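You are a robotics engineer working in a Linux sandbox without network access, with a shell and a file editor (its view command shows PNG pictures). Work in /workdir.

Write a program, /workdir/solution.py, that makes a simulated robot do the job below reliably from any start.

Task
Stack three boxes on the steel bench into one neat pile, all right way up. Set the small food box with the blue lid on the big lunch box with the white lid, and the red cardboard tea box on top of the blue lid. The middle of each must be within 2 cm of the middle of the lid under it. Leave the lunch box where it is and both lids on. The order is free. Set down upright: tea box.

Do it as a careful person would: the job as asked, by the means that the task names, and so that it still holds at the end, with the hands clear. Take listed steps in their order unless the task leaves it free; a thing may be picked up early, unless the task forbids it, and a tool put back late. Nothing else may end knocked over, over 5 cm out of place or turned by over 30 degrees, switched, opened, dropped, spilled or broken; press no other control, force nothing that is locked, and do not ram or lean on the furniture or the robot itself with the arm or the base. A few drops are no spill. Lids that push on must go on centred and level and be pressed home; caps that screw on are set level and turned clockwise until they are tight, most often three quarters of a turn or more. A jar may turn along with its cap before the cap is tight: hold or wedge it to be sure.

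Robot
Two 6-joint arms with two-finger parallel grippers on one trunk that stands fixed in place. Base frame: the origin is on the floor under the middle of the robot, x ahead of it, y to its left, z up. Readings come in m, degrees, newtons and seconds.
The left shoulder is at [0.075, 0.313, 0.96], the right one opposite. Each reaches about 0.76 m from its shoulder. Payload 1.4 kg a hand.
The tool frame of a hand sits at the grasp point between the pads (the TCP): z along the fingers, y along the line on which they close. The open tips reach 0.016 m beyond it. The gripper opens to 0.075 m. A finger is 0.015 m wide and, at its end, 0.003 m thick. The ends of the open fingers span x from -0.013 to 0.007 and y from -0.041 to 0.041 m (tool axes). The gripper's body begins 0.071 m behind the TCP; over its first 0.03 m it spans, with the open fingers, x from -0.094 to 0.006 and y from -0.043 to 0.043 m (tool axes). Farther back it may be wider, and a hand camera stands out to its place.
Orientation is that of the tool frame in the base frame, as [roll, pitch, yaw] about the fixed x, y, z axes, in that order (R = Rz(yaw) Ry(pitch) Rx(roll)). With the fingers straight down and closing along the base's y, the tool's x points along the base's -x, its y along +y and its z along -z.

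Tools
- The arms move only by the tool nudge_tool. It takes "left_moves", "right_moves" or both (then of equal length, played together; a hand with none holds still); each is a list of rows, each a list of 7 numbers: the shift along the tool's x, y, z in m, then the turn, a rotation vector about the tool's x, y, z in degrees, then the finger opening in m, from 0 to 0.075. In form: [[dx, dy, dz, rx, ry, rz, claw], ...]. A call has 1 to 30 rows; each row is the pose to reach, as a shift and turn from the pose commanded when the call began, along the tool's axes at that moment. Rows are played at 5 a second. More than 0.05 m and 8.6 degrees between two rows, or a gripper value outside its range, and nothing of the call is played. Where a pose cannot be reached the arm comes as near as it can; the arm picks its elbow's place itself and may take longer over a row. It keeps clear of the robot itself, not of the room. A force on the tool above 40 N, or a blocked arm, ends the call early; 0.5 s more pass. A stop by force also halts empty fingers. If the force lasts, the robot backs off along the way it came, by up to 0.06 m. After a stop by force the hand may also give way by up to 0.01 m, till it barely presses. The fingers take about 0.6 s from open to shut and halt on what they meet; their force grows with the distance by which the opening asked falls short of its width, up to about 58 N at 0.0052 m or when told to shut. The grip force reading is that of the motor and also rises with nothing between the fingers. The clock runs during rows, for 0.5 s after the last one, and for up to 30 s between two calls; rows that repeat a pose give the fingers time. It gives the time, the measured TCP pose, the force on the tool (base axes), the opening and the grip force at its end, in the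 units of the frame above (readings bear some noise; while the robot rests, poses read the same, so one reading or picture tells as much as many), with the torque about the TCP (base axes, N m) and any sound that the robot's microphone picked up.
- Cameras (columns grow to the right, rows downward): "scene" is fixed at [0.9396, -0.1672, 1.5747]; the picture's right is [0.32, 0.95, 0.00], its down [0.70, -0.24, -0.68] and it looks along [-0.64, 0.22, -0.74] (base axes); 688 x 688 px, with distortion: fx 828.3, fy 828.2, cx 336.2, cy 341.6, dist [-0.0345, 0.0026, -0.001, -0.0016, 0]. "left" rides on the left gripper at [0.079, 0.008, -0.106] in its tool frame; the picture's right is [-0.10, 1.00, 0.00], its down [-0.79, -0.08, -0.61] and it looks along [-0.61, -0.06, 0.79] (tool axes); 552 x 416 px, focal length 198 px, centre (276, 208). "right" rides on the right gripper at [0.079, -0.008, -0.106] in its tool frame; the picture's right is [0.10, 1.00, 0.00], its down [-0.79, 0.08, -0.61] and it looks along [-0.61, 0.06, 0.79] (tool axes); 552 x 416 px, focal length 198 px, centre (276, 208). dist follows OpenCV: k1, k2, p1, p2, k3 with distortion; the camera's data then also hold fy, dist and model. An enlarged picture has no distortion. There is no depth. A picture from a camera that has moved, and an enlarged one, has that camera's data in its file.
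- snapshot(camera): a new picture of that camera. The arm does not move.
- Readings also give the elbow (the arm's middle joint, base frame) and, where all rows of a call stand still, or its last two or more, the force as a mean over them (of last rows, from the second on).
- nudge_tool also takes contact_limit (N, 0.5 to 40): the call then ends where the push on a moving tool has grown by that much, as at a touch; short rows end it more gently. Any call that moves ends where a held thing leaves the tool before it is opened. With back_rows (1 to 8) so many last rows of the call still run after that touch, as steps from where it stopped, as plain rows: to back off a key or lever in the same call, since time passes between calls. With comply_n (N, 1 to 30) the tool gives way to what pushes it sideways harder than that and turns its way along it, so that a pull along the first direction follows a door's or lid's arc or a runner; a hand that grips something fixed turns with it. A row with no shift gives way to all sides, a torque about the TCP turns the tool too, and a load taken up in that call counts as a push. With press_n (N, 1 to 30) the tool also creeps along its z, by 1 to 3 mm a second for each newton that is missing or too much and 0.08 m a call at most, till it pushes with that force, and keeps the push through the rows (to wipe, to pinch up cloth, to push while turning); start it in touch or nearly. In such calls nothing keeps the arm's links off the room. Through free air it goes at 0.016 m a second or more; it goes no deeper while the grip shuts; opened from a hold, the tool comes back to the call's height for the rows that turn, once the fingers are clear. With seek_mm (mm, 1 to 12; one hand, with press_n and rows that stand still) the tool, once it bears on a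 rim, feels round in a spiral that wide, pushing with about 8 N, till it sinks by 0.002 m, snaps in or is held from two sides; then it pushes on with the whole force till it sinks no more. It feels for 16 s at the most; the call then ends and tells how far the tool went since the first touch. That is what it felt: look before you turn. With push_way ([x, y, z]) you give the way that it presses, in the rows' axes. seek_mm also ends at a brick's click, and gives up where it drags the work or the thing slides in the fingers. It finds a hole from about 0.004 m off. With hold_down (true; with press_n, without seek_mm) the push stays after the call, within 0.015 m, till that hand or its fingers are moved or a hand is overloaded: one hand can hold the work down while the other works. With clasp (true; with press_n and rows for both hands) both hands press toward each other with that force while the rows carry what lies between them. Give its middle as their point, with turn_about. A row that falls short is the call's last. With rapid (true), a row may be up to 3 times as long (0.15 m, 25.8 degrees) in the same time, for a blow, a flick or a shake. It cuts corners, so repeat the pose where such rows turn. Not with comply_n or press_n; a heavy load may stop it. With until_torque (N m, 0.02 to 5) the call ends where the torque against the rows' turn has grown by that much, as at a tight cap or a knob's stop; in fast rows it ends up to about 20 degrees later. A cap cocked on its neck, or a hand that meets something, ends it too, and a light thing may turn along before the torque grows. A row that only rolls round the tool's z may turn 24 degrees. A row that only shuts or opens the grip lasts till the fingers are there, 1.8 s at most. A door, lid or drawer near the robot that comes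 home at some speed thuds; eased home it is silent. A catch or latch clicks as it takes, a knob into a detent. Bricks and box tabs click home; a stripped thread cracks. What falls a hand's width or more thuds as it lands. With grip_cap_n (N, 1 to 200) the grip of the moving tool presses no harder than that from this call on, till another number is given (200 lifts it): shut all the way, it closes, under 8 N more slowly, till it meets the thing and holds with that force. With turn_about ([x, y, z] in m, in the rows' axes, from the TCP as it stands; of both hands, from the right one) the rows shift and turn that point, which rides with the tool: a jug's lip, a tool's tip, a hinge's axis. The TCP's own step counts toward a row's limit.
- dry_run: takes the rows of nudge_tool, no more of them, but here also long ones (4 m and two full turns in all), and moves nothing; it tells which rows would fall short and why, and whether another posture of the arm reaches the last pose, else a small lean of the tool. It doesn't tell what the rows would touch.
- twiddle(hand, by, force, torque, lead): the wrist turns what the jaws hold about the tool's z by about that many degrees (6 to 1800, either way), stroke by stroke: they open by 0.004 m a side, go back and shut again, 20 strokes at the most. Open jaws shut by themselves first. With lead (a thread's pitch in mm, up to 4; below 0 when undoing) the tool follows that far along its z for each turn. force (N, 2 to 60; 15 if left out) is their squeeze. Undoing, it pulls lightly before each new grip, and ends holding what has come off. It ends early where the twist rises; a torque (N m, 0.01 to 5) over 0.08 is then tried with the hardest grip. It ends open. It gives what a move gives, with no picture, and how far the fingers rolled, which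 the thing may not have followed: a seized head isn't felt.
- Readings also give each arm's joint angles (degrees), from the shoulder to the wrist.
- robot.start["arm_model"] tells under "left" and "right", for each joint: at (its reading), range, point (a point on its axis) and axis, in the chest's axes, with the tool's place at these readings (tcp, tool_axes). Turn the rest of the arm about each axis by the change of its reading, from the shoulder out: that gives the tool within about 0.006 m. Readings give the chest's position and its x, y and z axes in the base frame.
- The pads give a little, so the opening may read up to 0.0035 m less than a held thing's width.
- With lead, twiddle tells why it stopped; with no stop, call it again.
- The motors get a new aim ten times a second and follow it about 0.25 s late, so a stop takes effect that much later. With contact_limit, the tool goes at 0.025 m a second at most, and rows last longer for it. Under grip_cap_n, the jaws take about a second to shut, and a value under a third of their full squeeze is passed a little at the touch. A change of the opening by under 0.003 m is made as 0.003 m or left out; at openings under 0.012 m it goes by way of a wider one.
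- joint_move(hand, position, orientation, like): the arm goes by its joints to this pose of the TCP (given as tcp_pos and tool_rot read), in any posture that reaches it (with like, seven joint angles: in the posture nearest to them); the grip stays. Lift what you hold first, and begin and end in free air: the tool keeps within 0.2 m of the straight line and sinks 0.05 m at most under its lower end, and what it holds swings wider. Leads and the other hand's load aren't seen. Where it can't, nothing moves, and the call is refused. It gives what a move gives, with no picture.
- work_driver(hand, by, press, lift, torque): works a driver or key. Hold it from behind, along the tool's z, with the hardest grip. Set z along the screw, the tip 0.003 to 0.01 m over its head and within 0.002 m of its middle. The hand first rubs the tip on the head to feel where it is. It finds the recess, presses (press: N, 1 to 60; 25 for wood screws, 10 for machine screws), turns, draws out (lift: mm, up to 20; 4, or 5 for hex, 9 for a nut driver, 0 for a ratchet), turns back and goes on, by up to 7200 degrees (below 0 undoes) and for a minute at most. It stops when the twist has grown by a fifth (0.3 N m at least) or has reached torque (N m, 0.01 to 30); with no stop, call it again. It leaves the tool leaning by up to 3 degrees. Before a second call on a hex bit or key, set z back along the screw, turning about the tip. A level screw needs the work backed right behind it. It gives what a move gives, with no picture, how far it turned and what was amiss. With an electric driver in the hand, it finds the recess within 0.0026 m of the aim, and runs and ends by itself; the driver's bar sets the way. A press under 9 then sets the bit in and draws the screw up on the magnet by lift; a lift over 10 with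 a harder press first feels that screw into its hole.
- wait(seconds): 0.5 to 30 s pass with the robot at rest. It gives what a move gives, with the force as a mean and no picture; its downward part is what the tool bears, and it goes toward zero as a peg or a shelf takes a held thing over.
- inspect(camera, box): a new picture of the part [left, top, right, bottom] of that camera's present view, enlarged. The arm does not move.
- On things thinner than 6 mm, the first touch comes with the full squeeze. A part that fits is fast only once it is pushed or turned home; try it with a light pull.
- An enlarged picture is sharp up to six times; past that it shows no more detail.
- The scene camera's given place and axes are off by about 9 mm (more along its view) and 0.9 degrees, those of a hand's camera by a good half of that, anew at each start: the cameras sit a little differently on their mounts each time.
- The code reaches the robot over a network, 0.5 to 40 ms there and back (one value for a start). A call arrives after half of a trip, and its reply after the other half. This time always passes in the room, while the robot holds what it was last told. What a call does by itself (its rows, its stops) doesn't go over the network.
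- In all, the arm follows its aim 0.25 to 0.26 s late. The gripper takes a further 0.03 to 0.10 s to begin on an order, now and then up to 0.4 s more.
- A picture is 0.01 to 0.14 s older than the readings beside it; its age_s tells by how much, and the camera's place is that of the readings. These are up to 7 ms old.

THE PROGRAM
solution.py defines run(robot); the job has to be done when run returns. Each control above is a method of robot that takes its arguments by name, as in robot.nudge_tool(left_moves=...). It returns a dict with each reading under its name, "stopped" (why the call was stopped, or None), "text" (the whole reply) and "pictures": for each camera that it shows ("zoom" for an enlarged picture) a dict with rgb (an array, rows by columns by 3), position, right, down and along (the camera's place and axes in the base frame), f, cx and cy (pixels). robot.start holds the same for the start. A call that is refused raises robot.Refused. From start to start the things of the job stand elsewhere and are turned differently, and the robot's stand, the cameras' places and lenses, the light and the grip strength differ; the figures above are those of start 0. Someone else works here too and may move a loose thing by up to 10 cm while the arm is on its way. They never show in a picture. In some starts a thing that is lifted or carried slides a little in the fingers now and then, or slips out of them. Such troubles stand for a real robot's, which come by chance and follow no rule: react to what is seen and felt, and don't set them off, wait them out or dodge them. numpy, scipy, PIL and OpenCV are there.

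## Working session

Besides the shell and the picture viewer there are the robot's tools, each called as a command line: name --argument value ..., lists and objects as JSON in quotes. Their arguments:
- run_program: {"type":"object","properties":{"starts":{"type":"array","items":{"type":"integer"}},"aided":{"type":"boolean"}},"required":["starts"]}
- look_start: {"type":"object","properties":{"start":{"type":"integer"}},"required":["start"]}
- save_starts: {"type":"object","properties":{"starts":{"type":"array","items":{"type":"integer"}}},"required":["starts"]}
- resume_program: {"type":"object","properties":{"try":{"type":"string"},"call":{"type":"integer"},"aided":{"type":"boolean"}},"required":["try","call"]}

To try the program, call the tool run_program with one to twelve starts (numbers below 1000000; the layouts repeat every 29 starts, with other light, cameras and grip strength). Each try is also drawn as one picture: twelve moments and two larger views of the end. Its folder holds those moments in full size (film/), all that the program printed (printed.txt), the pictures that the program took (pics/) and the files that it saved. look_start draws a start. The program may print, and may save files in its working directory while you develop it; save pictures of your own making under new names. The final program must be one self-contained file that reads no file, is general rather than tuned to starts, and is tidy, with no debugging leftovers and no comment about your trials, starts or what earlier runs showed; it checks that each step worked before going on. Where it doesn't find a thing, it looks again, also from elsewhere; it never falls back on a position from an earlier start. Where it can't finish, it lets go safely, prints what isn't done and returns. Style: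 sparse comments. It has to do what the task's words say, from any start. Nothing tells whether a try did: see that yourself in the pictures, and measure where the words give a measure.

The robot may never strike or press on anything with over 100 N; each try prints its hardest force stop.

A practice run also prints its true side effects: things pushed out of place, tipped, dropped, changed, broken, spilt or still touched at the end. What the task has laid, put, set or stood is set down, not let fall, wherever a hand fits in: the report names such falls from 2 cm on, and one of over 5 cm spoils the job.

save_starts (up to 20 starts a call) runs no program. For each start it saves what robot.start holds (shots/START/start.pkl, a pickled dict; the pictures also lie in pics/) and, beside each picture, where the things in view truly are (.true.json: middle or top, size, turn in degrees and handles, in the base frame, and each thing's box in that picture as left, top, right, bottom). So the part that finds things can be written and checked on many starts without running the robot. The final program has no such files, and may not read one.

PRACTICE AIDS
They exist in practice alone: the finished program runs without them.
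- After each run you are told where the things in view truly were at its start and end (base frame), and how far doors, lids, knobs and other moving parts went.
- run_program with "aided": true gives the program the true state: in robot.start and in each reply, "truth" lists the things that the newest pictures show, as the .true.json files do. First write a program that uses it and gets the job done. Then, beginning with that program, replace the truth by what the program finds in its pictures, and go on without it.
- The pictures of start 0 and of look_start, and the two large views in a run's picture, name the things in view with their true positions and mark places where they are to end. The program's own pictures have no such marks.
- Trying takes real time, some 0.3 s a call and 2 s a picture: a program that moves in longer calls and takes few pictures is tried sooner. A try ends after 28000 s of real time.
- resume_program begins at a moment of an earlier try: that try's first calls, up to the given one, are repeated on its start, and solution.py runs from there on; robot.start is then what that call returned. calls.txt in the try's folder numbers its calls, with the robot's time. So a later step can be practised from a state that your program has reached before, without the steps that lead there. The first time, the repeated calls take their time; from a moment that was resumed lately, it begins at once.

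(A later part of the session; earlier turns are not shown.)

run_program --starts '[5025,5030,5034,27]' --aided true

```text
start 5025: the program ran to its end; ended at 241 s after 238 calls; force stops 0; side effects: none; picture: runs/060_start5025/film.png
truly, at the start (base frame, m): food box middle [0.48, 0.27, 0.83], turned -90.0 degrees; lid middle [0.49, 0.04, 0.861], turned -90.0 degrees; tea box middle [0.481, -0.25, 0.839], turned 0.0 degrees; lid middle [0.48, 0.27, 0.859], turned -90.0 degrees; handleless tea cup middle [0.635, -0.285, 0.839], turned -90.0 degrees; lunch box middle [0.49, 0.04, 0.831], turned -90.0 degrees; tumbler middle [0.65, -0.2, 0.846], turned -90.0 degrees; teapot lid middle [0.67, -0.408, 0.903], turned 80.0 degrees; teapot middle [0.67, -0.41, 0.847], turned 80.0 degrees; mug middle [0.65, -0.075, 0.847], turned -70.0 degrees; sponge middle [0.67, 0.365, 0.816]
truly, at the end (base frame, m): food box middle [0.49, 0.038, 0.896], turned -88.0 degrees; lid middle [0.49, 0.04, 0.861], turned -90.0 degrees; tea box middle [0.489, 0.044, 0.973], turned 91.0 degrees; lid middle [0.49, 0.038, 0.925], turned -88.0 degrees
truly, parts that move: toaster browning dial turns from 0 (shut) to 250 (open) degrees: 100 at the start, 100 to 100 on the way, 100 at the end; toaster cancel button slides from 0 (shut) to 2 (open) mm: -0 at the start, -0 to -0 on the way, -0 at the end; top bench unit drawer slides from 0 (shut) to 605 (open) mm: 0 at the start, 0 to 0 on the way, 0 at the end; kettle switch turns from 0 (shut) to 14 (open) degrees: 0 at the start, 0 to 0 on the way, 0 at the end; toaster lever slides from 0 (shut) to 76 (open) mm: -0 at the start, -0 to -0 on the way, -0 at the end
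Looking again: the tea box has slid in the fingers.
Done: the food box stands on the lunch box, 3 mm from the middle.
Done: the tea box stands on the food box, 7 mm from the middle.

start 5030: the program ran to its end; ended at 231 s after 218 calls; force stops 0; side effects: none; picture: runs/060_start5030/film.png
truly, at the start (base frame, m): food box middle [0.43, 0.22, 0.83], turned -90.0 degrees; lid middle [0.44, -0.01, 0.861], turned -90.0 degrees; tea box middle [0.366, -0.186, 0.839], turned 0.0 degrees; lid middle [0.43, 0.22, 0.859], turned -90.0 degrees; handleless tea cup middle [0.585, -0.335, 0.839], turned -90.0 degrees; tumbler middle [0.6, -0.25, 0.846], turned -90.0 degrees; teapot lid middle [0.62, -0.458, 0.903], turned 80.0 degrees; mug middle [0.6, -0.125, 0.847], turned -70.0 degrees; teapot middle [0.62, -0.46, 0.847], turned 80.0 degrees; lunch box middle [0.44, -0.01, 0.831], turned -90.0 degrees; toaster browning dial middle [0.697, -0.24, 0.838], turned to 100.0 degrees (shut 0.0, open 250.0); sponge middle [0.62, 0.315, 0.816]; top bench unit drawer middle [0.597, -0.022, 0.688], slid to 0.0 (shut 0.0, open 0.605); measuring jug middle [0.8, -0.385, 0.862], turned 10.0 degrees; mug middle [0.66, -0.01, 0.847], turned -120.0 degrees; toaster lever middle [0.806, -0.21, 0.926], slid to -0.0 (shut 0.0, open 0.076)
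truly, at the end (base frame, m): food box middle [0.446, -0.013, 0.896], turned -89.0 degrees; lid middle [0.44, -0.01, 0.861], turned -90.0 degrees; tea box middle [0.443, -0.018, 0.973], turned 91.0 degrees; lid middle [0.446, -0.013, 0.925], turned -89.0 degrees; teapot lid middle [0.62, -0.458, 0.903], turned 80.0 degrees
truly, parts that move: toaster browning dial turns from 0 (shut) to 250 (open) degrees: 100 at the start, 100 to 100 on the way, 100 at the end; top bench unit drawer slides from 0 (shut) to 605 (open) mm: 0 at the start, 0 to 0 on the way, 0 at the end; toaster lever slides from 0 (shut) to 76 (open) mm: -0 at the start, -0 to -0 on the way, -0 at the end; second bench unit drawer slides from 0 (shut) to 605 (open) mm: 0 at the start, 0 to 0 on the way, 0 at the end; kettle switch turns from 0 (shut) to 14 (open) degrees: 0 at the start, 0 to 0 on the way, 0 at the end; toaster cancel button slides from 0 (shut) to 2 (open) mm: -0 at the start, -0 to -0 on the way, -0 at the end; kettle lid turns from 0 (shut) to 82 (open) degrees: -0 at the start, -0 to -0 on the way, -0 at the end
Looking again: the tea box has slid in the fingers.
Done: the food box stands on the lunch box, 5 mm from the middle.
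Done: the tea box stands on the food box, 1 mm from the middle.

start 5034: the program ran to its end; ended at 225 s after 224 calls; force stops 0; side effects: none; picture: runs/060_start5034/film.png
truly, at the start (base frame, m): food box middle [0.53, 0.27, 0.83], turned -90.0 degrees; lid middle [0.54, 0.04, 0.861], turned -90.0 degrees; tea box middle [0.452, -0.224, 0.839], turned 0.0 degrees; lid middle [0.53, 0.27, 0.859], turned -90.0 degrees; handleless tea cup middle [0.685, -0.285, 0.839], turned -90.0 degrees; tumbler middle [0.7, -0.2, 0.846], turned -90.0 degrees; teapot lid middle [0.72, -0.408, 0.903], turned 80.0 degrees; teapot middle [0.72, -0.41, 0.847], turned 80.0 degrees; lunch box middle [0.54, 0.04, 0.831], turned -90.0 degrees; mug middle [0.7, -0.075, 0.847], turned -70.0 degrees; toaster browning dial middle [0.797, -0.19, 0.838], turned to 100.0 degrees (shut 0.0, open 250.0); toaster cancel button middle [0.8, -0.13, 0.838], slid to -0.0 (shut 0.0, open 0.002)
truly, at the end (base frame, m): food box middle [0.539, 0.04, 0.896], turned -90.0 degrees; lid middle [0.54, 0.04, 0.861], turned -90.0 degrees; tea box middle [0.543, 0.043, 0.973], turned 80.0 degrees; lid middle [0.539, 0.04, 0.925], turned -90.0 degrees
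truly, parts that move: toaster browning dial turns from 0 (shut) to 250 (open) degrees: 100 at the start, 100 to 100 on the way, 100 at the end; toaster cancel button slides from 0 (shut) to 2 (open) mm: -0 at the start, -0 to -0 on the way, -0 at the end; top bench unit drawer slides from 0 (shut) to 605 (open) mm: 0 at the start, 0 to 0 on the way, 0 at the end; kettle switch turns from 0 (shut) to 14 (open) degrees: 0 at the start, 0 to 0 on the way, 0 at the end; toaster lever slides from 0 (shut) to 76 (open) mm: -0 at the start, -0 to -0 on the way, -0 at the end
Looking again: the tea box has slid in the fingers.
Done: the food box stands on the lunch box, 2 mm from the middle.
Done: the tea box stands on the food box, 2 mm from the middle.

start 27: the program ran to its end; ended at 220 s after 231 calls; force stops 0; side effects: none; picture: runs/060_start27/film.png
truly, at the start (base frame, m): food box middle [0.43, 0.17, 0.83], turned -90.0 degrees; lid middle [0.44, -0.06, 0.861], turned -90.0 degrees; tea box middle [0.396, -0.387, 0.839], turned 0.0 degrees; lid middle [0.43, 0.17, 0.859], turned -90.0 degrees; lunch box middle [0.44, -0.06, 0.831], turned -90.0 degrees; mug middle [0.6, -0.175, 0.847], turned -70.0 degrees; tumbler middle [0.6, -0.3, 0.846], turned -90.0 degrees; handleless tea cup middle [0.585, -0.385, 0.839], turned -90.0 degrees; mug middle [0.66, -0.06, 0.847], turned -120.0 degrees; sponge middle [0.62, 0.265, 0.816]
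truly, at the end (base frame, m): food box middle [0.44, -0.061, 0.896], turned -93.0 degrees; lid middle [0.44, -0.06, 0.861], turned -90.0 degrees; tea box middle [0.44, -0.059, 0.973], turned 87.0 degrees; lid middle [0.44, -0.061, 0.925], turned -93.0 degrees; teapot lid middle [0.62, -0.508, 0.903], turned 80.0 degrees
truly, parts that move: top bench unit drawer slides from 0 (shut) to 605 (open) mm: 0 at the start, 0 to 0 on the way, 0 at the end; kettle switch turns from 0 (shut) to 14 (open) degrees: 0 at the start, 0 to 0 on the way, 0 at the end; second bench unit drawer slides from 0 (shut) to 605 (open) mm: 0 at the start, 0 to 0 on the way, 0 at the end; toaster browning dial turns from 0 (shut) to 250 (open) degrees: 100 at the start, 100 to 100 on the way, 100 at the end; rice cooker heat dial turns from 210 (shut) to 0 (open) degrees: 210 at the start, 210 to 210 on the way, 210 at the end; toaster lever slides from 0 (shut) to 76 (open) mm: -0 at the start, -0 to -0 on the way, -0 at the end; toaster cancel button slides from 0 (shut) to 2 (open) mm: -0 at the start, -0 to -0 on the way, -0 at the end
Looking again: the tea box has slid in the fingers.
Done: the food box stands on the lunch box, 1 mm from the middle.
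Done: the tea box stands on the food box, 3 mm from the middle.
```

```bash
cd /workdir && ls && cat build.sh && wc -l src/*.py && ls -d runs/* 2>/dev/null | tail -10; cat sm lg
```

```text
base.py
build.sh
dev.py
ed.py
exp.py
kin.py
lg
log.txt
mkprobe.py
mont.py
pics
rep.py
replay.py
runs
shots
show_truth.py
sm
solution.py
src
start0
t1.py
t10.py
t11.py
t12.py
t13.py
t14.py
t15.py
t16.py
t17.py
t18.py
t19.py
t2.py
t20.py
t21.py
t22.py
t23.py
t24.py
t25.py
t26.py
t27.py
t28.py
t29.py
t3.py
t30.py
t31.py
t32.py
t33.py
t34.py
t35.py
t36.py
t37.py
t38.py
t39.py
t3b.py
t4.py
t40.py
t41.py
t42.py
t43.py
t5.py
t6.py
t7.py
t8.py
t9.py
v
#!/bin/bash
cd /workdir
cat src/head.py src/vision.py src/arms.py src/job.py > solution.py
if [ "$1" = debug ]; then sed "s/__EMU__/$2/" src/debug.py >> solution.py; fi
  235 src/arms.py
  186 src/debug.py
   70 src/head.py
  553 src/job.py
  406 src/vision.py
 1450 total
runs/056_start5025
runs/057_start5025
runs/058_start5024
runs/058_start5025
runs/058_start5029
runs/058_start5030
runs/060_start27
runs/060_start5025
runs/060_start5030
runs/060_start5034
#!/bin/bash
# sm run : short summary of a run
for d in runs/$1_start*; do echo "== $d"; grep "PRINT\|STOPPED\|FAILED" $d/log.txt | cut -c1-150; echo "   short: $(grep -c 'out of reach' $d/log.txt)  $(grep survey $d/log.txt | tail -1 | sed 's/.*offsets/offsets/; s/  */ /g; s/tilt 0\/0//g')"; done
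#!/bin/bash
# lg run_dir from to [all]
f=runs/$1/log.txt
if [ "$4" = all ]; then p='XXXX'; else p=' shift \|  go \|   track\|   search\| lower to\|  scan'; fi
grep -v "$p" $f | awk -v a=${2:-0} -v b=${3:-9999} '$1>=a && $1<=b' | sed 's/ t0\.0//g; s/  */ /g; s/ t0 / /g; s/\[ /[/g; s/ box//g' | cut -c1-${W:-170}
```

```bash
cd /workdir && cat src/head.py src/arms.py
```

```text
"""Stack the food box on the lunch box and the tea box on the food box."""
import copy
import itertools
from collections import namedtuple
from contextlib import suppress

import cv2
import numpy as np
from scipy.ndimage import gaussian_filter1d
from scipy.spatial.transform import Rotation

BENCH = 0.80
HIGH = 1.04
OPEN = 0.075
SAG = 0.018
TIP = np.array([0.0, 0.0, 0.016])
UP = np.array([0.0, 0.0, 1.0])
HANDS = ("left", "right")


def turn(degrees):
    return Rotation.from_rotvec(degrees, degrees=True).as_matrix()


def rotvec(R):
    return Rotation.from_matrix(R).as_rotvec(degrees=True)


def wrap(angle, period=180.0):
    return (angle + period / 2) % period - period / 2


class Pose:
    def __init__(self, p, R=np.eye(3)):
        self.p, self.R = np.array(p, float), np.array(R, float)

    @classmethod
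    def upright(cls, x, y, z, yaw):
        return cls([x, y, z], turn([0, 0, yaw]))

    def __mul__(self, other):
        return Pose(self(other.p), self.R @ other.R)

    def __call__(self, points):
        return np.asarray(points, float) @ self.R.T + self.p

    def inv(self):
        return Pose(-self.R.T @ self.p, self.R.T)

    def shifted(self, d):
        return Pose(self.p + d, self.R)

    def turned(self, R, about):
        return Pose(about + R @ (self.p - about), R @ self.R)

    def toward(self, other, share):
        return Pose(self.p + share * (other.p - self.p), turn(share * rotvec(other.R @ self.R.T)) @ self.R)

    @property
    def yaw(self):
        return np.degrees(np.arctan2(self.R[1, 0], self.R[0, 0]))

    @property
    def tilt(self):
        return np.degrees(np.arccos(np.clip(self.R[2, 2], -1, 1)))


ORIGIN = Pose([0, 0, 0])




class Trouble(Exception):
    pass


class Arm:
    """One arm: its kinematics, the pose it is told (aim), the pose it reads and the pose it is seen to have."""

    JOINTS = [0, 1, 3, 4, 5, 6]

    def __init__(self, robot, hand, sounds):
        self.robot, self.hand, self.side = robot, hand, 1 if hand == "left" else -1
        start = robot.start
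        model = start["arm_model"][hand]
        chest = Pose(start["chest position"], np.transpose(start["chest axes"]))
        self.zero, limits, points, axes = (np.array(model[k])[self.JOINTS] for k in ("at", "range", "point", "axis"))
        self.range = limits + [2, -2]
        self.range[2, 0] = 25
        self.points, self.axes = chest(points), axes @ chest.R.T
        self.tool = chest * Pose(model["tcp"], Rotation.from_matrix(np.transpose(model["tool_axes"])).as_matrix())
        self.sounds = sounds
        self.note(start)
        self.aim, self.claw = self.read, min(self.width, OPEN)
        self.offset, self.twist = np.zeros(3), np.eye(3)
        self.mount = self.given_mount = self.read.inv() * View(start["pictures"][hand]).pose
        self.parked = False

    def note(self, reply):
        rpy = reply[self.hand + "_tool_rot"]
        self.read = Pose(reply[self.hand + "_tcp_pos"], Rotation.from_euler("xyz", rpy, degrees=True).as_matrix())
        self.width = reply[self.hand + "_width"]
        self.angles = np.array(reply[self.hand + "_joint angles"])[self.JOINTS]

    @property
    def pose(self):
        return self.truly(self.read)

    @pose.setter
    def pose(self, seen):
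        self.offset, self.twist = seen.p - self.read.p, self.read.R.T @ seen.R

    @property
    def stance(self):
        """The tool's place with the orientation it is told, from which a move can start without sagging anew."""
        return Pose(self.pose.p, self.truly(self.aim).R)

    def truly(self, reading):
        return Pose(reading.p + self.offset, reading.R @ self.twist)

    def reading(self, pose):
        """What the motors read with the tool truly at this pose."""
        return Pose(pose.p - self.offset, pose.R @ self.twist.T)

    def heading(self, point):
        x, y, _ = point - self.points[0]
        return np.degrees(np.arctan2(y, x))

    def forward(self, angles):
        chain, points, axes = ORIGIN, [], []
        for point, axis, R in zip(self.points, self.axes, turn(self.axes * (angles - self.zero)[:, None])):
            points.append(chain(point)), axes.append(chain.R @ axis)
            chain = chain * Pose(point - R @ point, R)
        return chain * self.tool, np.array(points), np.array(axes)

    def solve(self, pose):
        """Joint angles that bring the tool to a pose, or None."""
        goal = self.reading(pose)
        angles = np.array([-self.heading(goal.p), 20, 110, 0, 90, 0], float)
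        for _ in range(40):
            tool, points, axes = self.forward(angles)
            miss = np.concatenate([goal.p - tool.p, 0.2 * np.radians(rotvec(goal.R @ tool.R.T))])
            if np.linalg.norm(miss) < 0.001:
                return angles
            J = np.vstack([np.cross(axes, tool.p - points).T, 0.2 * axes.T])
            step = np.degrees(np.linalg.solve(J.T @ J + 1e-4 * np.eye(6), J.T @ miss))
            angles = np.clip(angles + step * min(1, 25 / np.abs(step).max()), *self.range.T)
        return None

    def clears_body(self, pose):
        """Whether the camera stays off the shoulder and off the bar that carries it."""
        x, y, z = self.reading(pose)(CAMERA.mean(0)) - self.points[0]
        return np.hypot(x, y) > (0.098 if z < 0.08 else 0.07) and (x > 0.127 or z > -0.024)

    def reaches(self, *poses):
        return all(self.clears_body(pose) and self.solve(pose) is not None for pose in poses)

    def easier(self, pose):
        """The sense of a turn about the vertical that points the fingers more nearly away from the shoulder."""
        return np.sign(np.cross(pose.R[:, 2], pose.p - self.points[0])[2])

    def first_reached(self, poses):
        return next((pose for pose in poses if self.reaches(pose)), None)

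    def eased(self, pose):
        """This pose or, if it is out of reach, one turned a little to another heading or lean."""
        angles = sorted(range(-42, 61, 6), key=lambda angle: abs(angle - 1))
        return self.first_reached(raised(pose.turned(turn(UP * angle * self.easier(pose)), pose.p), lean)
                                  for lean in (0, 12, 24) for angle in angles) or pose

    def command(self, control, aim, **arguments):
        try:
            reply = control(**arguments)
        except self.robot.Refused as refusal:
            raise Trouble(f"the {self.hand} arm can't go there ({refusal})") from None
        self.note(reply)
        self.sounds.append(str(reply.get("heard")))
        stopped = reply["stopped"] or np.linalg.norm(aim.p - self.read.p) > 0.045 and "it fell short"
        self.aim, self.parked = self.read if stopped or "out of reach" in reply["text"] else aim, False
        if stopped:
            raise Trouble(f"the {self.hand} arm was stopped ({stopped})")

    def move(self, aim, claw=None, speed=0.1, rest=1, **options):
        """Take the aim along a straight line, gently at both ends."""
        change = self.aim.inv() * aim
        claw = self.claw if claw is None else claw
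        twist = rotvec(change.R)
        rows = int(np.ceil(max(np.linalg.norm(change.p) / (0.2 * speed), np.linalg.norm(twist) / 5, 1)))
        if rows + rest > 30:
            self.move(self.aim.toward(aim, 0.5), claw, speed, rest, **options)
            return self.move(aim, claw, speed, rest, **options)
        shares = [(1 - np.cos(np.pi * min(k / rows, 1))) / 2 for k in range(1, rows + rest + 1)]
        moves = [np.r_[change.p * s, twist * s, self.claw * (1 - s) + claw * s].round(5).tolist() for s in shares]
        self.claw = claw
        self.command(self.robot.nudge_tool, aim, **{self.hand + "_moves": moves}, **options)

    def shift(self, d, **options):
        self.move(self.aim.shifted(d), **options)

    def go(self, pose, tolerance=0.004, **options):
        """Move straight to a pose, then make up for the distance by which the soft joints trail."""
        if np.linalg.norm(pose.p - self.pose.p) > 0.06:
            for between in [self.pose.toward(pose, share) for share in (0.25, 0.5, 0.75)]:
                if not self.reaches(between):
                    self.move(self.reading(self.eased(between)), **options)
        goal = self.reading(pose)
        way, lag = goal.p - self.read.p, self.aim.p - self.read.p
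        lag[2] = lag[2] if abs(way[2]) < 0.002 or way[2] * lag[2] > 0 else 0.004 * np.sign(way[2])
        self.move(goal.shifted(np.clip(lag, [-0.003, -0.003, -0.018], [0.003, 0.003, 0.018])), **options)
        for _ in range(4):
            miss = goal.p - self.read.p
            if np.linalg.norm(miss) < tolerance:
                break
            lag = np.clip(self.aim.p + miss - goal.p, -0.025, 0.025)
            self.move(goal.shifted(lag), speed=0.04)

    def lower(self, z):
        """Sink in small steps toward a height at which something should bear the hand, till it stops following."""
        stalls = 0
        while self.pose.p[2] > z - 0.008 and stalls < 2 and self.read.p[2] - self.aim.p[2] < 0.025:
            before = self.pose.p[2]
            self.shift(-UP * np.clip(before - z - 0.006, 0.004, 0.02), speed=0.02)
            stalled = before - self.pose.p[2] < 0.0015
            stalls += stalled * (1 if before < z + 0.012 else 0.3)

    def rise(self, z, slant=0.0):
        """Go straight up or, where the robot's own shoulder is in the way, slantwise ahead."""
        height = z - self.pose.p[2]
        try:
            if height > 0.02:
                self.move(self.reading(self.eased(self.pose.shifted([slant * height, 0, height]))))
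        except Trouble:
            if slant:
                raise
            self.rise(z, 0.6)

    def swing(self, pose):
        """Go by the joints, through free air."""
        goal, angles = self.reading(pose), self.solve(pose)
        if angles is None:
            raise Trouble(f"the {self.hand} arm can't reach")
        self.command(self.robot.joint_move, goal, hand=self.hand, position=goal.p.tolist(),
                     orientation=Rotation.from_matrix(goal.R).as_euler("xyz", degrees=True).tolist(),
                     like=np.insert(angles, 2, 0).tolist())

    def park(self):
        if not self.parked:
            self.rise(HIGH)
            self.offset[2] = 0
            self.swing(self.truly(pointing([0.20, 0.52 * self.side, HIGH], 60 * self.side, 12)))
            self.parked = True

    def outlook(self, point):
        """A pose from which the camera looks down at a point from the shoulder's side, past the fingers; or None."""
        heading = self.heading(point)
        camera = np.append((point - turn(UP * heading) @ [0.29, 0, 0])[:2], BENCH + 0.33)
        tools = (pointing(camera, heading + 32 * self.side, lean) for lean in range(28, 53, 4))
        return self.first_reached(tool.shifted(-tool.R @ self.mount.p) for tool in tools)

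    def view(self):
        view = View(self.robot.snapshot(camera=self.hand)["pictures"][self.hand])
        self.read = view.pose * self.given_mount.inv()
        view.pose, view.pivot = self.pose * self.mount, self.pose.p
        return view

    def hulls(self):
        return [self.pose(part) for part in hand_parts(self.width)]

    def links(self):
        joints, cube = self.forward(self.angles)[1][1:] + self.offset, block(*[(-0.04, 0.04)] * 3)
        return [np.vstack([a + cube, b + cube]) for a, b in zip(joints, joints[1:])]

    def calibrate(self):
        """Find where the camera sits on the hand from the outline of the open fingers, against changing backgrounds."""
        brightest = 0
        for k, (x, y) in enumerate([(0.28, 0.20), (0.36, 0.16), (0.32, 0.28), (0.30, 0.10)]):
            self.swing(pointing([x, y * self.side, HIGH], -15 * self.side, 10))
            view, camera = self.view(), Body(self.given_mount, [0.005] * 3 + [0.6] * 3)
            brightest = view.rgb = np.maximum(brightest, view.rgb)
            counts = fit([(view, camera, finger(side, self.width), Body(ORIGIN)) for side in (-1, 1)])
            if k and min(map(support, counts)) > 0.4:
                self.mount = camera.pose
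                return


def pointing(position, heading, lean, roll=0):
    """A tool pose whose fingers lean from straight down toward a heading, with the camera beneath them."""
    return Pose(position, turn([0, 0, heading]) @ turn([0, -lean, 0]) @ np.diag([-1.0, 1, -1]) @ turn([0, 0, roll]))


def raised(tool, angle):
    """A tool pose with the fingers turned in their own planes, away from the camera."""
    return tool * Pose([0, 0, 0], turn([0, -angle, 0]))


def clearance(tool, opening, things):
    """The least distance of a hand from the bench and from the given things."""
    points = tool([a + (b - a) * s for part in hand_parts(opening) + [CAMERA]
                   for a, b in itertools.combinations(part, 2) for s in (0, 0.33, 0.67, 1)])
    least = points[:, 2].min() - BENCH
    for name, pose in things.items():
        local = pose.inv()(points)
        beside = outline_distance(local[:, :2], SHAPES[name].half + 0.002, 0.003 if name == TEA else CORNER)
        least = min(least, np.maximum(beside, local[:, 2] - SHAPES[name].height).min())
    return least
```

```bash
cd /workdir && cat src/job.py
```

```text
# choices: (tool pose, the box's pose in the jaws, cost); way and the tool poses are given in the box's own frame.
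Grip = namedtuple("Grip", "hand opening force widths choices way stages vantage tilts")


def rim_grips():
    """The food box is wider than the jaws, so a nearly level hand pinches the rim of a long side."""
    tip = np.array([0.006, 0.012 - SHAPES[FOOD].half[1], SHAPES[FOOD].height - RIM / 2])
    for dip, heading in itertools.product(range(12, 41, 4), (60, 52, 72, 90, 42)):
        tool = pointing(tip, heading, 90 - dip, -90)
        flat = pointing(tip - [0, 0.003, 0], heading, 90, -90)
        cost = 0.0006 * max(dip - 24, 0) + 0.003 * (heading < 50)
        yield tool.shifted(-tool.R @ TIP), flat.shifted(-flat.R @ TIP).inv(), cost


def straddle_grips():
    """The tea box narrows toward its top, so the fingers reach as far down its sides as there is room."""
    leans = (50, 54, 58, 42, 34, 26, 18)
    for higher, aside, lean in itertools.product((0, 0.008, 0.016, 0.023), (0, 0.003, -0.003), leans):
        tool = pointing([-0.025, 0, 0.040 + higher], 0, lean)
        yield tool.shifted([0, aside, 0]), tool.inv(), 0.35 * higher + 0.5 * abs(aside)


def rim_vantage(box, tool):
    return box * tool.shifted([0, -0.045, 0.11])


def straddle_vantage(box, tool):
    on_pile = box.p[2] > BENCH + 0.1
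    return box * (pointing([-0.14, 0, 0.11], 0, 46) if on_pile else pointing([-0.095, 0, 0.165], 0, 32))


GRIPS = {
    FOOD: Grip(hand="left", opening=0.044, force=30, widths=(0.011, 0.026), choices=list(rim_grips()),
               way=lambda tool: np.array([0, 1.0, 0]), stages=(0.04, 0.024), vantage=rim_vantage,
               tilts=range(6, 34, 3)),
    TEA: Grip(hand="right", opening=OPEN, force=30, widths=(0.042, 0.069), choices=list(straddle_grips()),
              way=lambda tool: tool.R[:, 2], stages=(0.085, 0.056), vantage=straddle_vantage, tilts=(0, -4, 4)),
}
PILE = ((FOOD, LUNCH), (TEA, FOOD))
LEAST_QUALITY = {LUNCH: 0.35, FOOD: 0.3, TEA: 0.15}
HALF_TURN = Pose.upright(0, 0, 0, 180)
FOOT = block((-0.07, 0.07), (-0.033, 0.033), (0,))
IN_JAWS = [0.008, 0.0015, 0.008, 2.5, 8, 2.5]
SLIDES = [(0, 0, 0), (0.012, 0, 0), (-0.012, 0, 0), (0, 0.012, 0), (0, -0.012, 0), (0, 0, 12), (0, 0, -12)]
STRAYS = block(*[np.arange(-3, 4) * 0.012] * 3)
STEADY = [0.002, 0.002, 1e-6, 1e-6, 1e-6, 1]
LOOSE = [0.006, 0.006, 1e-6, 1e-6, 1e-6, 2]
SCENE_SLACK = [0.012, 0.012, 0.025, 0.9, 0.9, 0.9]
HAND_SLACK = [1e-6, 1e-6, 0.006, 3, 3, 3]
FAR_SLACK = [0.015, 0.015, 0.01, 3, 3, 3]
NEAR_SLACK = [0.003, 0.003, 0.004, 0.8, 0.8, 0.8]
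HOLDING_SLACK = [0.010, 0.010, 0.006, 3, 3, 3]
HOVER, LEG = 0.022, 0.08
AHEAD = np.array([0.48, 0.0, BENCH])


def seat(name, pose):
    """Where a box stands when it is set squarely on the lid of this one."""
    return pose.shifted(UP * (SHAPES[name].height - (RECESS if name == LUNCH else 0)))


def beside(name, pose, other):
    """How far the middle of another thing lies outside the outline of this one."""
    return outline_distance(pose.inv()(other.p)[:2], SHAPES[name].half, CORNER)


def apart(a, b):
    return np.linalg.norm((a.p - b.p)[:2])


def difference(a, b):
    """How far the ends of a box lie apart in two of its poses, roughly."""
    return np.linalg.norm(a.p - b.p) + 0.0012 * abs(wrap(a.yaw - b.yaw))


def in_front(view, name, pose, things):
    """The hulls of the other things that may hide a part of this one."""
    def hides(other):
        if abs(other.p[2] - pose.p[2]) > 0.03:
            return other.p[2] > pose.p[2]
        return apart(other, view.pose) < apart(pose, view.pose)

    return [other(SHAPES[n].points) for n, other in things.items() if n != name and hides(other)]


def track(views, name, things, reach):
    """Look for a box within some reach of where it is expected, giving that place the benefit of the doubt."""
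    shape, guess = SHAPES[name], things[name]
    views = [view.without(in_front(view, name, guess, things)) for view in views]
    best = match(views, shape, around(guess, 0.012, 0.012))
    if all(view.slack is FIXED for view in views):
        best = better(match(views, shape, [guess], FINE), best, 1.2)
    if best.quality < LEAST_QUALITY[name] + 0.25:
        guesses = around(guess, reach, 0.02, (0,) if reach < 0.06 else range(-45, 46, 15))
        best = better(best, match(views, shape, shortlist(views, shape, guesses, 50 if name == LUNCH else 20)), 1.3)
    return best


def search(views, name, lids, last):
    """Look all over the pictures for a box that stands on the bench or on one of the given lids."""
    shape, best = SHAPES[name], Match()
    views = [view.without([]) for view in views]
    for view in views if name != TEA else []:
        cover = sum(likeness(colour, view.rgb) > 0.6 for colour in {"blue", "red"} - {shape.colour})
        cover = cv2.morphologyEx(cover.astype(np.uint8), cv2.MORPH_OPEN, np.ones((5, 5), np.uint8))
        view.free *= cv2.dilate(cover, np.ones((3, 3), np.uint8)) == 0
    for under in [None, *lids]:
        base = BENCH if under is None else seat(under, lids[under]).p[2]
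        guesses = [seat(under, lids[under])] if under else []
        for view in views:
            if name == TEA:
                guesses += shortlist(views, shape, find_tea(view, base), 6)
            else:
                guesses += find_lid(view, shape, base, last.p if name == LUNCH and last else None)
        for guess in guesses:
            near = [n for n, pose in lids.items() if beside(n, pose, guess) < (0 if under == n else 0.02)]
            if (near[-1] if near else None) == under:
                masked = [view.without(in_front(view, name, guess, lids)) for view in views]
                best = better(best, match(masked, shape, [guess]))
    return best


def scan(views, expected):
    """The boxes that the pictures show."""
    found = {}
    for k, name in enumerate(SHAPES):
        things = {**expected, **found}
        best = track(views, name, things, 0.04) if name in expected else Match()
        if best.quality < LEAST_QUALITY[name] + 0.2:
            lids = {n: things[n] for n in list(SHAPES)[:k] if n in things}
            best = better(best, search(views, name, lids, expected.get(name)), 1.3)
        if best.quality > LEAST_QUALITY[name]:
            found[name] = best.pose
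    return found


def unhidden(view, things):
    """For each box, the view with the others that stand in front of it masked out."""
    return {name: view.without(in_front(view, name, pose, things)) for name, pose in things.items()}


def refine(view, camera, things, reaches, anchor=None):
    """Fit a camera and the standing boxes together, of which one may be held in place.

    Returns the boxes' poses and the counts of their outlines.
    """
    slack = LOOSE if anchor in things else ON_PLANE
    bodies = {name: Body(pose, FIXED if name == anchor else slack) for name, pose in things.items()}
    counts = fit([(masked, camera, SHAPES[name], bodies[name])
                  for name, masked in unhidden(view.at(camera.pose), things).items()], reaches)
    return {name: body.pose for name, body in bodies.items()}, counts


def align(view, things, anchor, slack, span=12):
    """The pose of a hand's camera at which known boxes fit its picture best, or None; and how well the anchor fits."""
    def standing_out(guess):
        return sum(contrast(masked, SHAPES[n], things[n]) for n, masked in unhidden(view.at(guess), things).items())

    angles = itertools.product(range(-span, span + 1, 2), repeat=2)
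    guesses = [view.pose * Pose([0, 0, 0], turn([a, b, 0])) for a, b in angles]
    least, best = 0.3, (None, 0.0)
    for guess in [view.pose] + sorted(guesses, key=standing_out)[-10:]:
        camera = Body(guess, slack, pivot=view.pivot, likeliest=view.pose)
        refine(view, camera, things, WIDE[:3], anchor)
        counts = refine(view, camera, things, (0.005, 0.003, 0.003), anchor)[1]
        if support(counts) > least:
            least, best = support(counts), (camera.pose, support(counts[list(things).index(anchor)]))
    return best


class Job:
    """The boxes' poses are kept in the scene camera's frame; each arm knows how it stands to that frame."""

    def __init__(self, robot):
        self.robot, self.sounds = robot, []
        self.arms = {hand: Arm(robot, hand, self.sounds) for hand in HANDS}
        self.at, self.seen, self.failed_grips = {}, {}, []
        self.scene = self.watcher = self.held = self.gripped = self.grip_width = self.way_out = None

    def prepare(self):
        for arm in self.arms.values():
            arm.rise(HIGH - 0.02)
            arm.move(arm.aim, OPEN, rest=3)
        for arm in reversed(self.arms.values()):
            arm.calibrate()
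            arm.park()
        view = self.look()[0]
        self.at, camera = scan([view], {}), Body(view.pose, SCENE_SLACK)
        if self.at:
            self.at = refine(view, camera, self.at, WIDE[1:])[0]
        self.scene = camera.pose

    def other(self, arm):
        return self.arms["left" if arm.hand == "right" else "right"]

    def hand_view(self, arm):
        other = self.other(arm)
        return arm.view().without(arm.hulls() + ([] if other.parked else other.hulls() + other.links()))

    def look(self):
        """Pictures from the cameras that stand still, with the arms masked out."""
        view = View(self.robot.snapshot(camera="scene")["pictures"]["scene"])
        view.pose = self.scene or view.pose
        view = view.without([hull for arm in self.arms.values() for hull in arm.hulls() + arm.links()])
        return [view] + ([self.hand_view(self.watcher)] if self.watcher else [])

    def outlook(self, arm, aside):
        return arm.outlook((self.at[LUNCH].p if LUNCH in self.at else AHEAD) + [0, aside * arm.side, 0])

    def watch(self, arm, aside=0.0):
        """Make a hand the second steady camera, and tie it to the scene by the boxes that both see."""
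        pose = self.outlook(arm, aside)
        if pose and self.watcher is arm and apart(pose, arm.pose) < 0.06:
            return
        self.watcher = None
        for each in self.arms.values():
            each.park()
        self.notice(scan(self.look(), self.at))
        pose = self.outlook(arm, aside)
        if pose is None:
            return
        arm.swing(pose)
        arm.move(arm.aim, 0.02, rest=3)
        close = self.hand_view(arm)
        camera = self.at and align(close, self.at, min(self.at, key=list(SHAPES).index), FAR_SLACK)[0]
        if camera:
            arm.pose, self.watcher = camera * arm.mount.inv(), arm
        else:
            close.slack = HAND_SLACK
            self.notice(scan([close], self.at))
            arm.park()

    def notice(self, found):
        """Take note of the boxes that are new or have moved."""
        self.at.update({name: pose for name, pose in found.items()
                        if name not in self.at or difference(pose, self.at[name]) > 0.012})

    def survey(self):
        """Find all boxes; a missing one is looked for from elsewhere."""
        for aside, hand in itertools.product((0, 0.2, -0.08), ("right", "left")):
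            with suppress(Trouble):
                self.watch(self.arms[hand], aside)
            self.seen = scan(self.look(), self.at)
            self.at.update(self.seen)
            if len(self.seen) == len(SHAPES):
                return
        raise Trouble("no upright " + " or ".join(name for name in SHAPES if name not in self.seen) + " is to be seen")

    def follow(self, views, name):
        """Take note if the steady cameras show that a standing box has moved. Returns how well they see it."""
        best = track(views, name, self.at, 0.13)
        if best.quality > LEAST_QUALITY[name]:
            self.notice({name: best.pose})
        return best.quality

    def locate(self, arm, name):
        """Measure the hand against the boxes from above. Returns whether the named one is where it was expected."""
        before = self.at[name]
        self.follow(self.look(), name)
        close = self.hand_view(arm)
        camera = align(close, self.at, name, FAR_SLACK)[0] or close.pose
        arm.pose = camera * arm.mount.inv()
        return self.follow([close.at(camera)], name) > LEAST_QUALITY[name] and difference(self.at[name], before) < 0.02

    def home_in(self, arm, name):
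        """Correct the hand's pose from close by, where its camera tells less about distance and heading."""
        before = self.at[name]
        self.follow(self.look(), name)
        camera, quality = align(self.hand_view(arm), self.at, name, NEAR_SLACK, span=6)
        if quality < LEAST_QUALITY[name] or difference(self.at[name], before) > 0.02:
            raise Trouble(f"the {name} has moved")
        arm.pose = camera * arm.mount.inv()

    def check_hold(self, arm, name, under=None):
        """Measure how a box sits in the jaws and where it is, and find the lid that it is going to."""
        views, close = self.look(), arm.view()
        if not self.holds(arm, name):
            raise Trouble(f"the {name} left the fingers")
        shape, self.at[name] = SHAPES[name], arm.pose * self.held
        arrived = under and apart(self.at[name], self.at[under]) < 0.04
        if under and self.follow(views, under) < LEAST_QUALITY[under] / 2 and arrived:
            raise Trouble(f"the {under} is not where it was")
        jaws = close.without(arm.hulls()[-2 if name == TEA else 0:])
        standing = {n: view for n, view in unhidden(close.without(arm.hulls()), self.at).items() if n != name}
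        places = shortlist(views, shape, [self.at[name].shifted(d) for d in STRAYS], 4)
        guesses = [(arm.pose, Pose([dx, 0, dz], turn([0, angle, 0])) * self.held) for dx, dz, angle in SLIDES]
        if self.slid(arm):
            guesses += [(arm.pose, Pose(-arm.pose.R[2] * sunk, turn([0, angle, 0])) * self.gripped)
                        for sunk in (0.025, 0.04, 0.055) for angle in (-15, 0, 15)]
        fits = []
        for tool, held in guesses + [(place * self.held.inv(), self.held) for place in places]:
            hand = Body(tool, HOLDING_SLACK, likeliest=arm.pose.shifted(-UP * arm.offset[2] / 2))
            box, eye = Body(held, IN_JAWS, hand, TIP / 2, self.gripped), Body(arm.mount, FIXED, hand)
            counts = fit([(jaws, eye, shape, box)] + [(view, view.camera(), shape, box) for view in views]
                         + [(view, eye, SHAPES[n], Body(self.at[n], STEADY if n == under else LOOSE))
                            for n, view in standing.items()])
            fits.append((support(counts) * (1 if fits else 1.05), support(counts[1:]), hand.pose, box.local))
        quality, confirmed, hand, held = max(fits, key=lambda result: result[0])
        if arrived and confirmed < 0.2:
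            raise Trouble(f"the {name} is not to be seen over its place")
        if quality > 0.3:
            arm.pose, self.held = hand, held
        self.at[name] = arm.pose * self.held

    def holds(self, arm, name):
        least, most = GRIPS[name].widths
        return arm.claw == 0 and least < arm.width < most

    def slid(self, arm):
        """Whether the jaws have closed further, as they do when a box slides toward its edge."""
        return self.grip_width - arm.width > 0.0035

    def plan_setting(self, name, held, goal, hover=HOVER):
        """Tool poses with the box just touching its place and with it standing, as square as the arm allows.

        Also returns by how many degrees they are out of square.
        """
        grip, arm = GRIPS[name], self.arms[GRIPS[name].hand]
        outward = goal.p - arm.points[0]
        goal = max(goal, goal * HALF_TURN, key=lambda box: (box * held.inv()).R[:2, 2] @ outward[:2])
        easier = arm.easier(goal * held.inv())
        for twist, tilt in sorted(itertools.product(range(0, 41, 5), grip.tilts), key=lambda t: t[0] + 2 * abs(t[1])):
            box = goal * Pose.upright(0, 0, 0, twist * easier)
            flat = box * held.inv()
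            axis = np.cross(UP, flat.R[:, 2])
            tilted = box.turned(turn(axis * tilt / np.linalg.norm(axis)), box(UP * held.inv().p[2]))
            tool = tilted.shifted(UP * (goal.p[2] - tilted(FOOT)[:, 2].min())) * held.inv()
            stood = tool.shifted(UP * (flat.p[2] - tool.p[2]))
            if arm.reaches(tool.shifted(UP * (hover + SAG)), stood):
                return tool, stood, twist + abs(tilt)
        raise Trouble(f"the place for the {name} is out of reach")

    def plan_grip(self, name, goal):
        """The tool's pose on the box and the box's pose in the jaws, for a grip that also serves at the goal."""
        grip, arm = GRIPS[name], self.arms[GRIPS[name].hand]
        others = {n: pose for n, pose in self.at.items() if n != name}
        outward = self.at[name].p - arm.points[0]
        least, best = np.inf, None
        for (tool, held, cost), box in itertools.product(grip.choices, (self.at[name], self.at[name] * HALF_TURN)):
            cost += 0.002 * sum(np.allclose(held.R, failed.R) for failed in self.failed_grips)
            poses = [box * tool, box * tool.shifted(-grip.way(tool) * grip.stages[1])]
            if cost > least - 0.0005 or poses[0].R[:2, 2] @ outward[:2] < 0 or not arm.reaches(*poses):
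                continue
            room = min(clearance(pose, grip.opening, others) for pose in poses)
            try:
                skew = self.plan_setting(name, held, goal)[2]
            except Trouble:
                continue
            cost += max(0.006 - room, 0) + 0.0003 * max(skew - 2 * grip.tilts[0], 0)
            if room > -0.010 and cost < least:
                least, best = cost, (box, tool, held)
        if best is None:
            raise Trouble(f"the hand can't get at the {name}")
        self.at[name], tool, held = best
        return tool, held

    def pick(self, name, goal):
        grip, arm = GRIPS[name], self.arms[GRIPS[name].hand]
        for higher in (0, 0.02, 0.045):
            tool, held = self.plan_grip(name, goal)
            vantage = grip.vantage(self.at[name], tool).shifted(UP * higher)
            if arm.parked:
                arm.swing(arm.eased(vantage.shifted(UP * max(HIGH - vantage.p[2], 0))))
            arm.go(arm.eased(vantage), 0.01, claw=grip.opening)
            if self.locate(arm, name):
                break
        else:
            raise Trouble(f"the {name} is not where it was")
        way = grip.way(tool)
        self.way_out = -self.at[name].R @ way
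        self.failed_grips.append(held)
        for back in grip.stages:
            arm.go(arm.eased(self.at[name] * tool.shifted(-way * back)), 0.003)
            self.home_in(arm, name)
        arm.go(self.at[name] * tool.shifted(-way * back * 0.8), 0.003)
        arm.go(self.at[name] * tool, 0.006, speed=0.03)
        arm.move(arm.aim, 0.0, rest=7, grip_cap_n=grip.force)
        if not self.holds(arm, name):
            raise Trouble(f"the fingers missed the {name}")
        self.held = self.gripped = self.failed_grips.pop()
        self.grip_width = arm.width

    def lift(self, arm, name, z):
        """Raise the held box till its lowest corner is at this height, and see how it hangs."""
        low = (arm.pose * self.held)(FOOT)[:, 2].min()
        if low < z - 0.012:
            arm.go(arm.stance.shifted(UP * (z - low)), 0.008, speed=0.07)
            self.check_hold(arm, name)

    def carry(self, name, under, goal):
        """Bring the held box over its place in short legs, checking on both after each. Returns the place."""
        arm = self.arms[GRIPS[name].hand]
        clear = max(pose.p[2] + SHAPES[n].height for n, pose in self.at.items() if n not in (name, TEA)) + 0.04
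        for _ in range(12):
            far = apart(self.at[name], goal) > 0.04
            hover = max(clear - goal.p[2], HOVER) if far else HOVER
            self.lift(arm, name, goal.p[2] + hover)
            if under and far and self.slid(arm):
                raise Trouble(f"the {name} has slid in the fingers")
            tool = self.plan_setting(name, self.held, goal, hover)[0].shifted(UP * hover)
            if apart(tool, arm.pose) < 0.005 and np.linalg.norm(rotvec(tool.R @ arm.pose.R.T)) < 6:
                return goal
            legs = 1 + apart(tool, arm.pose) // LEG
            stop = arm.stance.toward(tool, 1 / legs)
            stop.p[2] = max(stop.p[2], tool.p[2], arm.pose.p[2] - 0.02)
            arm.go(arm.eased(stop), 0.004 if legs == 1 else 0.008)
            self.check_hold(arm, name, under)
            goal = seat(under, self.at[under]) if under else goal
        if apart(self.at[name], goal) > 0.02:
            raise Trouble(f"the {name} does not get to its place")
        return goal

    def set_down(self, name, goal):
        grip, arm = GRIPS[name], self.arms[GRIPS[name].hand]
        box = arm.pose * self.held
        arm.shift((goal.p - box(UP * self.held.inv().p[2])) * [1, 1, 0] - UP * 0.005, speed=0.02)
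        box = arm.pose * self.held
        arm.lower(arm.pose.p[2] - box(FOOT)[:, 2].min() + goal.p[2])
        way = box.R @ grip.way(self.held.inv())
        self.way_out = -np.append(way[:2], 0) / np.linalg.norm(way[:2])
        drop = np.clip(arm.pose.p[2] - goal.p[2] - self.held.inv().p[2], 0, 0.03)
        if name == FOOD:
            # A grip that fades slowly can pry the lid off, so the jaws let go at once.
            arm.claw = grip.widths[1]
        arm.move(arm.aim.shifted(-UP * drop), grip.opening, speed=0.012, rest=3)
        self.at[name], self.held = Pose.upright(*goal.p, box.yaw), None

    def withdraw(self, name):
        grip, arm = GRIPS[name], self.arms[GRIPS[name].hand]
        way, self.held, self.way_out = self.way_out, None, None
        if arm.claw < grip.opening:
            arm.move(arm.aim, grip.opening, rest=3)
        if way is not None:
            start, far = arm.pose, way * (grip.stages[0] + 0.005) + UP * 0.005
            exits = [raised(start.shifted(far), 0)]
            if name == TEA:
                exits += [raised(start.shifted(d), lean) for lean in (10, 20) for d in (far, UP * 0.055)]
            clear = next((pose for pose in exits if arm.reaches(pose, pose.shifted(UP * 0.01))), exits[0])
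            arm.go(start.shifted((clear.p - start.p) / 4), 0.005, speed=0.03)
            arm.go(clear, 0.02, speed=0.06)
        arm.park()

    def put_back(self, name, origin):
        """Return a box that is still in the jaws to where it stood or, failing that, lower it where it is."""
        arm = self.arms[GRIPS[name].hand]
        with suppress(Trouble):
            arm.move(arm.aim, rest=4)
            if self.holds(arm, name):
                return self.set_down(name, self.carry(name, None, origin))
        with suppress(Trouble):
            if self.holds(arm, name):
                arm.lower(BENCH + self.held.inv().p[2])
        self.at[name] = origin

    def transfer(self, name, under, goal):
        """Set a box on the lid of another or, with no lid named, at a place on the bench."""
        arm = self.arms[GRIPS[name].hand]
        with suppress(Trouble):
            self.watch(self.other(arm))
        try:
            self.pick(name, goal)
            origin, self.way_out = self.at[name], None
            try:
                self.lift(arm, name, origin.p[2] + 0.02)
                self.set_down(name, self.carry(name, under, goal))
            except Trouble:
                self.put_back(name, origin)
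                raise
        finally:
            self.withdraw(name)

    def lid_loose(self):
        heard = " ".join(self.sounds)
        return heard.rfind("pop") > heard.rfind("snap")

    def press_lid(self):
        """Push on the middle of the blue lid with the shut fingers till it snaps home."""
        top = seat(FOOD, self.at[FOOD]).p
        arm = min(self.arms.values(), key=lambda each: np.linalg.norm(top - each.points[0]))
        self.watch(self.other(arm))
        heading = arm.heading(top)
        steepest = arm.first_reached(pointing(top + UP * 0.035, heading, lean) for lean in range(0, 41, 5))
        if steepest is None:
            raise Trouble("the blue lid is out of reach")
        tool = raised(steepest, 6)
        try:
            arm.swing(arm.eased(raised(tool, 12).shifted(UP * 0.09 - turn(UP * heading) @ [0.06, 0, 0])))
            arm.move(arm.aim, 0.0, rest=3)
            if not self.locate(arm, FOOD):
                raise Trouble(f"the {FOOD} is not where it was")
            arm.go(Pose(seat(FOOD, self.at[FOOD]).p + UP * 0.02 - tool.R @ TIP, tool.R), 0.005)
            tip = arm.pose(TIP)
            arm.lower(arm.pose.p[2] - 0.02 - RECESS)
            for _ in range(5):
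                if self.lid_loose():
                    arm.shift((tip - arm.pose(TIP)) * [1, 1, 0] - UP * 0.004, speed=0.02)
        finally:
            arm.park()

    def offset(self, name, under):
        """How far a box was last seen from the middle of the lid it stands on; infinite if it stands elsewhere."""
        if name not in self.seen or under not in self.seen:
            return np.inf
        goal = seat(under, self.seen[under])
        return apart(self.seen[name], goal) if abs(self.seen[name].p[2] - goal.p[2]) < 0.01 else np.inf

    def next_move(self, tries):
        """The box to move next and the lid it goes on, if any."""
        covered = self.offset(TEA, FOOD) < np.inf
        if self.offset(FOOD, LUNCH) > (0.018 if covered or tries[FOOD] > 2 else 0.013):
            return (TEA, None) if covered else (FOOD, LUNCH)
        if self.offset(TEA, FOOD) > (0.018 if tries[TEA] > 2 else 0.013):
            return TEA, FOOD
        return None, None

    def stack(self):
        self.prepare()
        self.survey()
        tries, tea_home = {FOOD: 0, TEA: 0}, self.at[TEA]
        for _ in range(8):
            name, under = self.next_move(tries)
            if name is None:
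                return
            tries[name] += 1
            try:
                self.transfer(name, under, seat(under, self.at[under]) if under else tea_home)
            except Trouble as trouble:
                print(f"Looking again: {trouble}.")
            self.survey()
            if name == FOOD and self.lid_loose():
                with suppress(Trouble):
                    self.press_lid()
                self.survey()


def run(robot):
    job = Job(robot)
    try:
        job.stack()
    except Trouble as trouble:
        print(f"Giving up: {trouble}.")
    for arm in job.arms.values():
        with suppress(Trouble):
            arm.park()
    for name, under in PILE:
        if job.offset(name, under) < 0.02:
            print(f"Done: the {name} stands on the {under}, {job.offset(name, under) * 1000:.0f} mm from the middle.")
        else:
            print(f"Not done: the {name} does not stand on the middle of the {under}.")
    if job.lid_loose():
        print("Not done: a lid came loose and has not snapped home again.")
```

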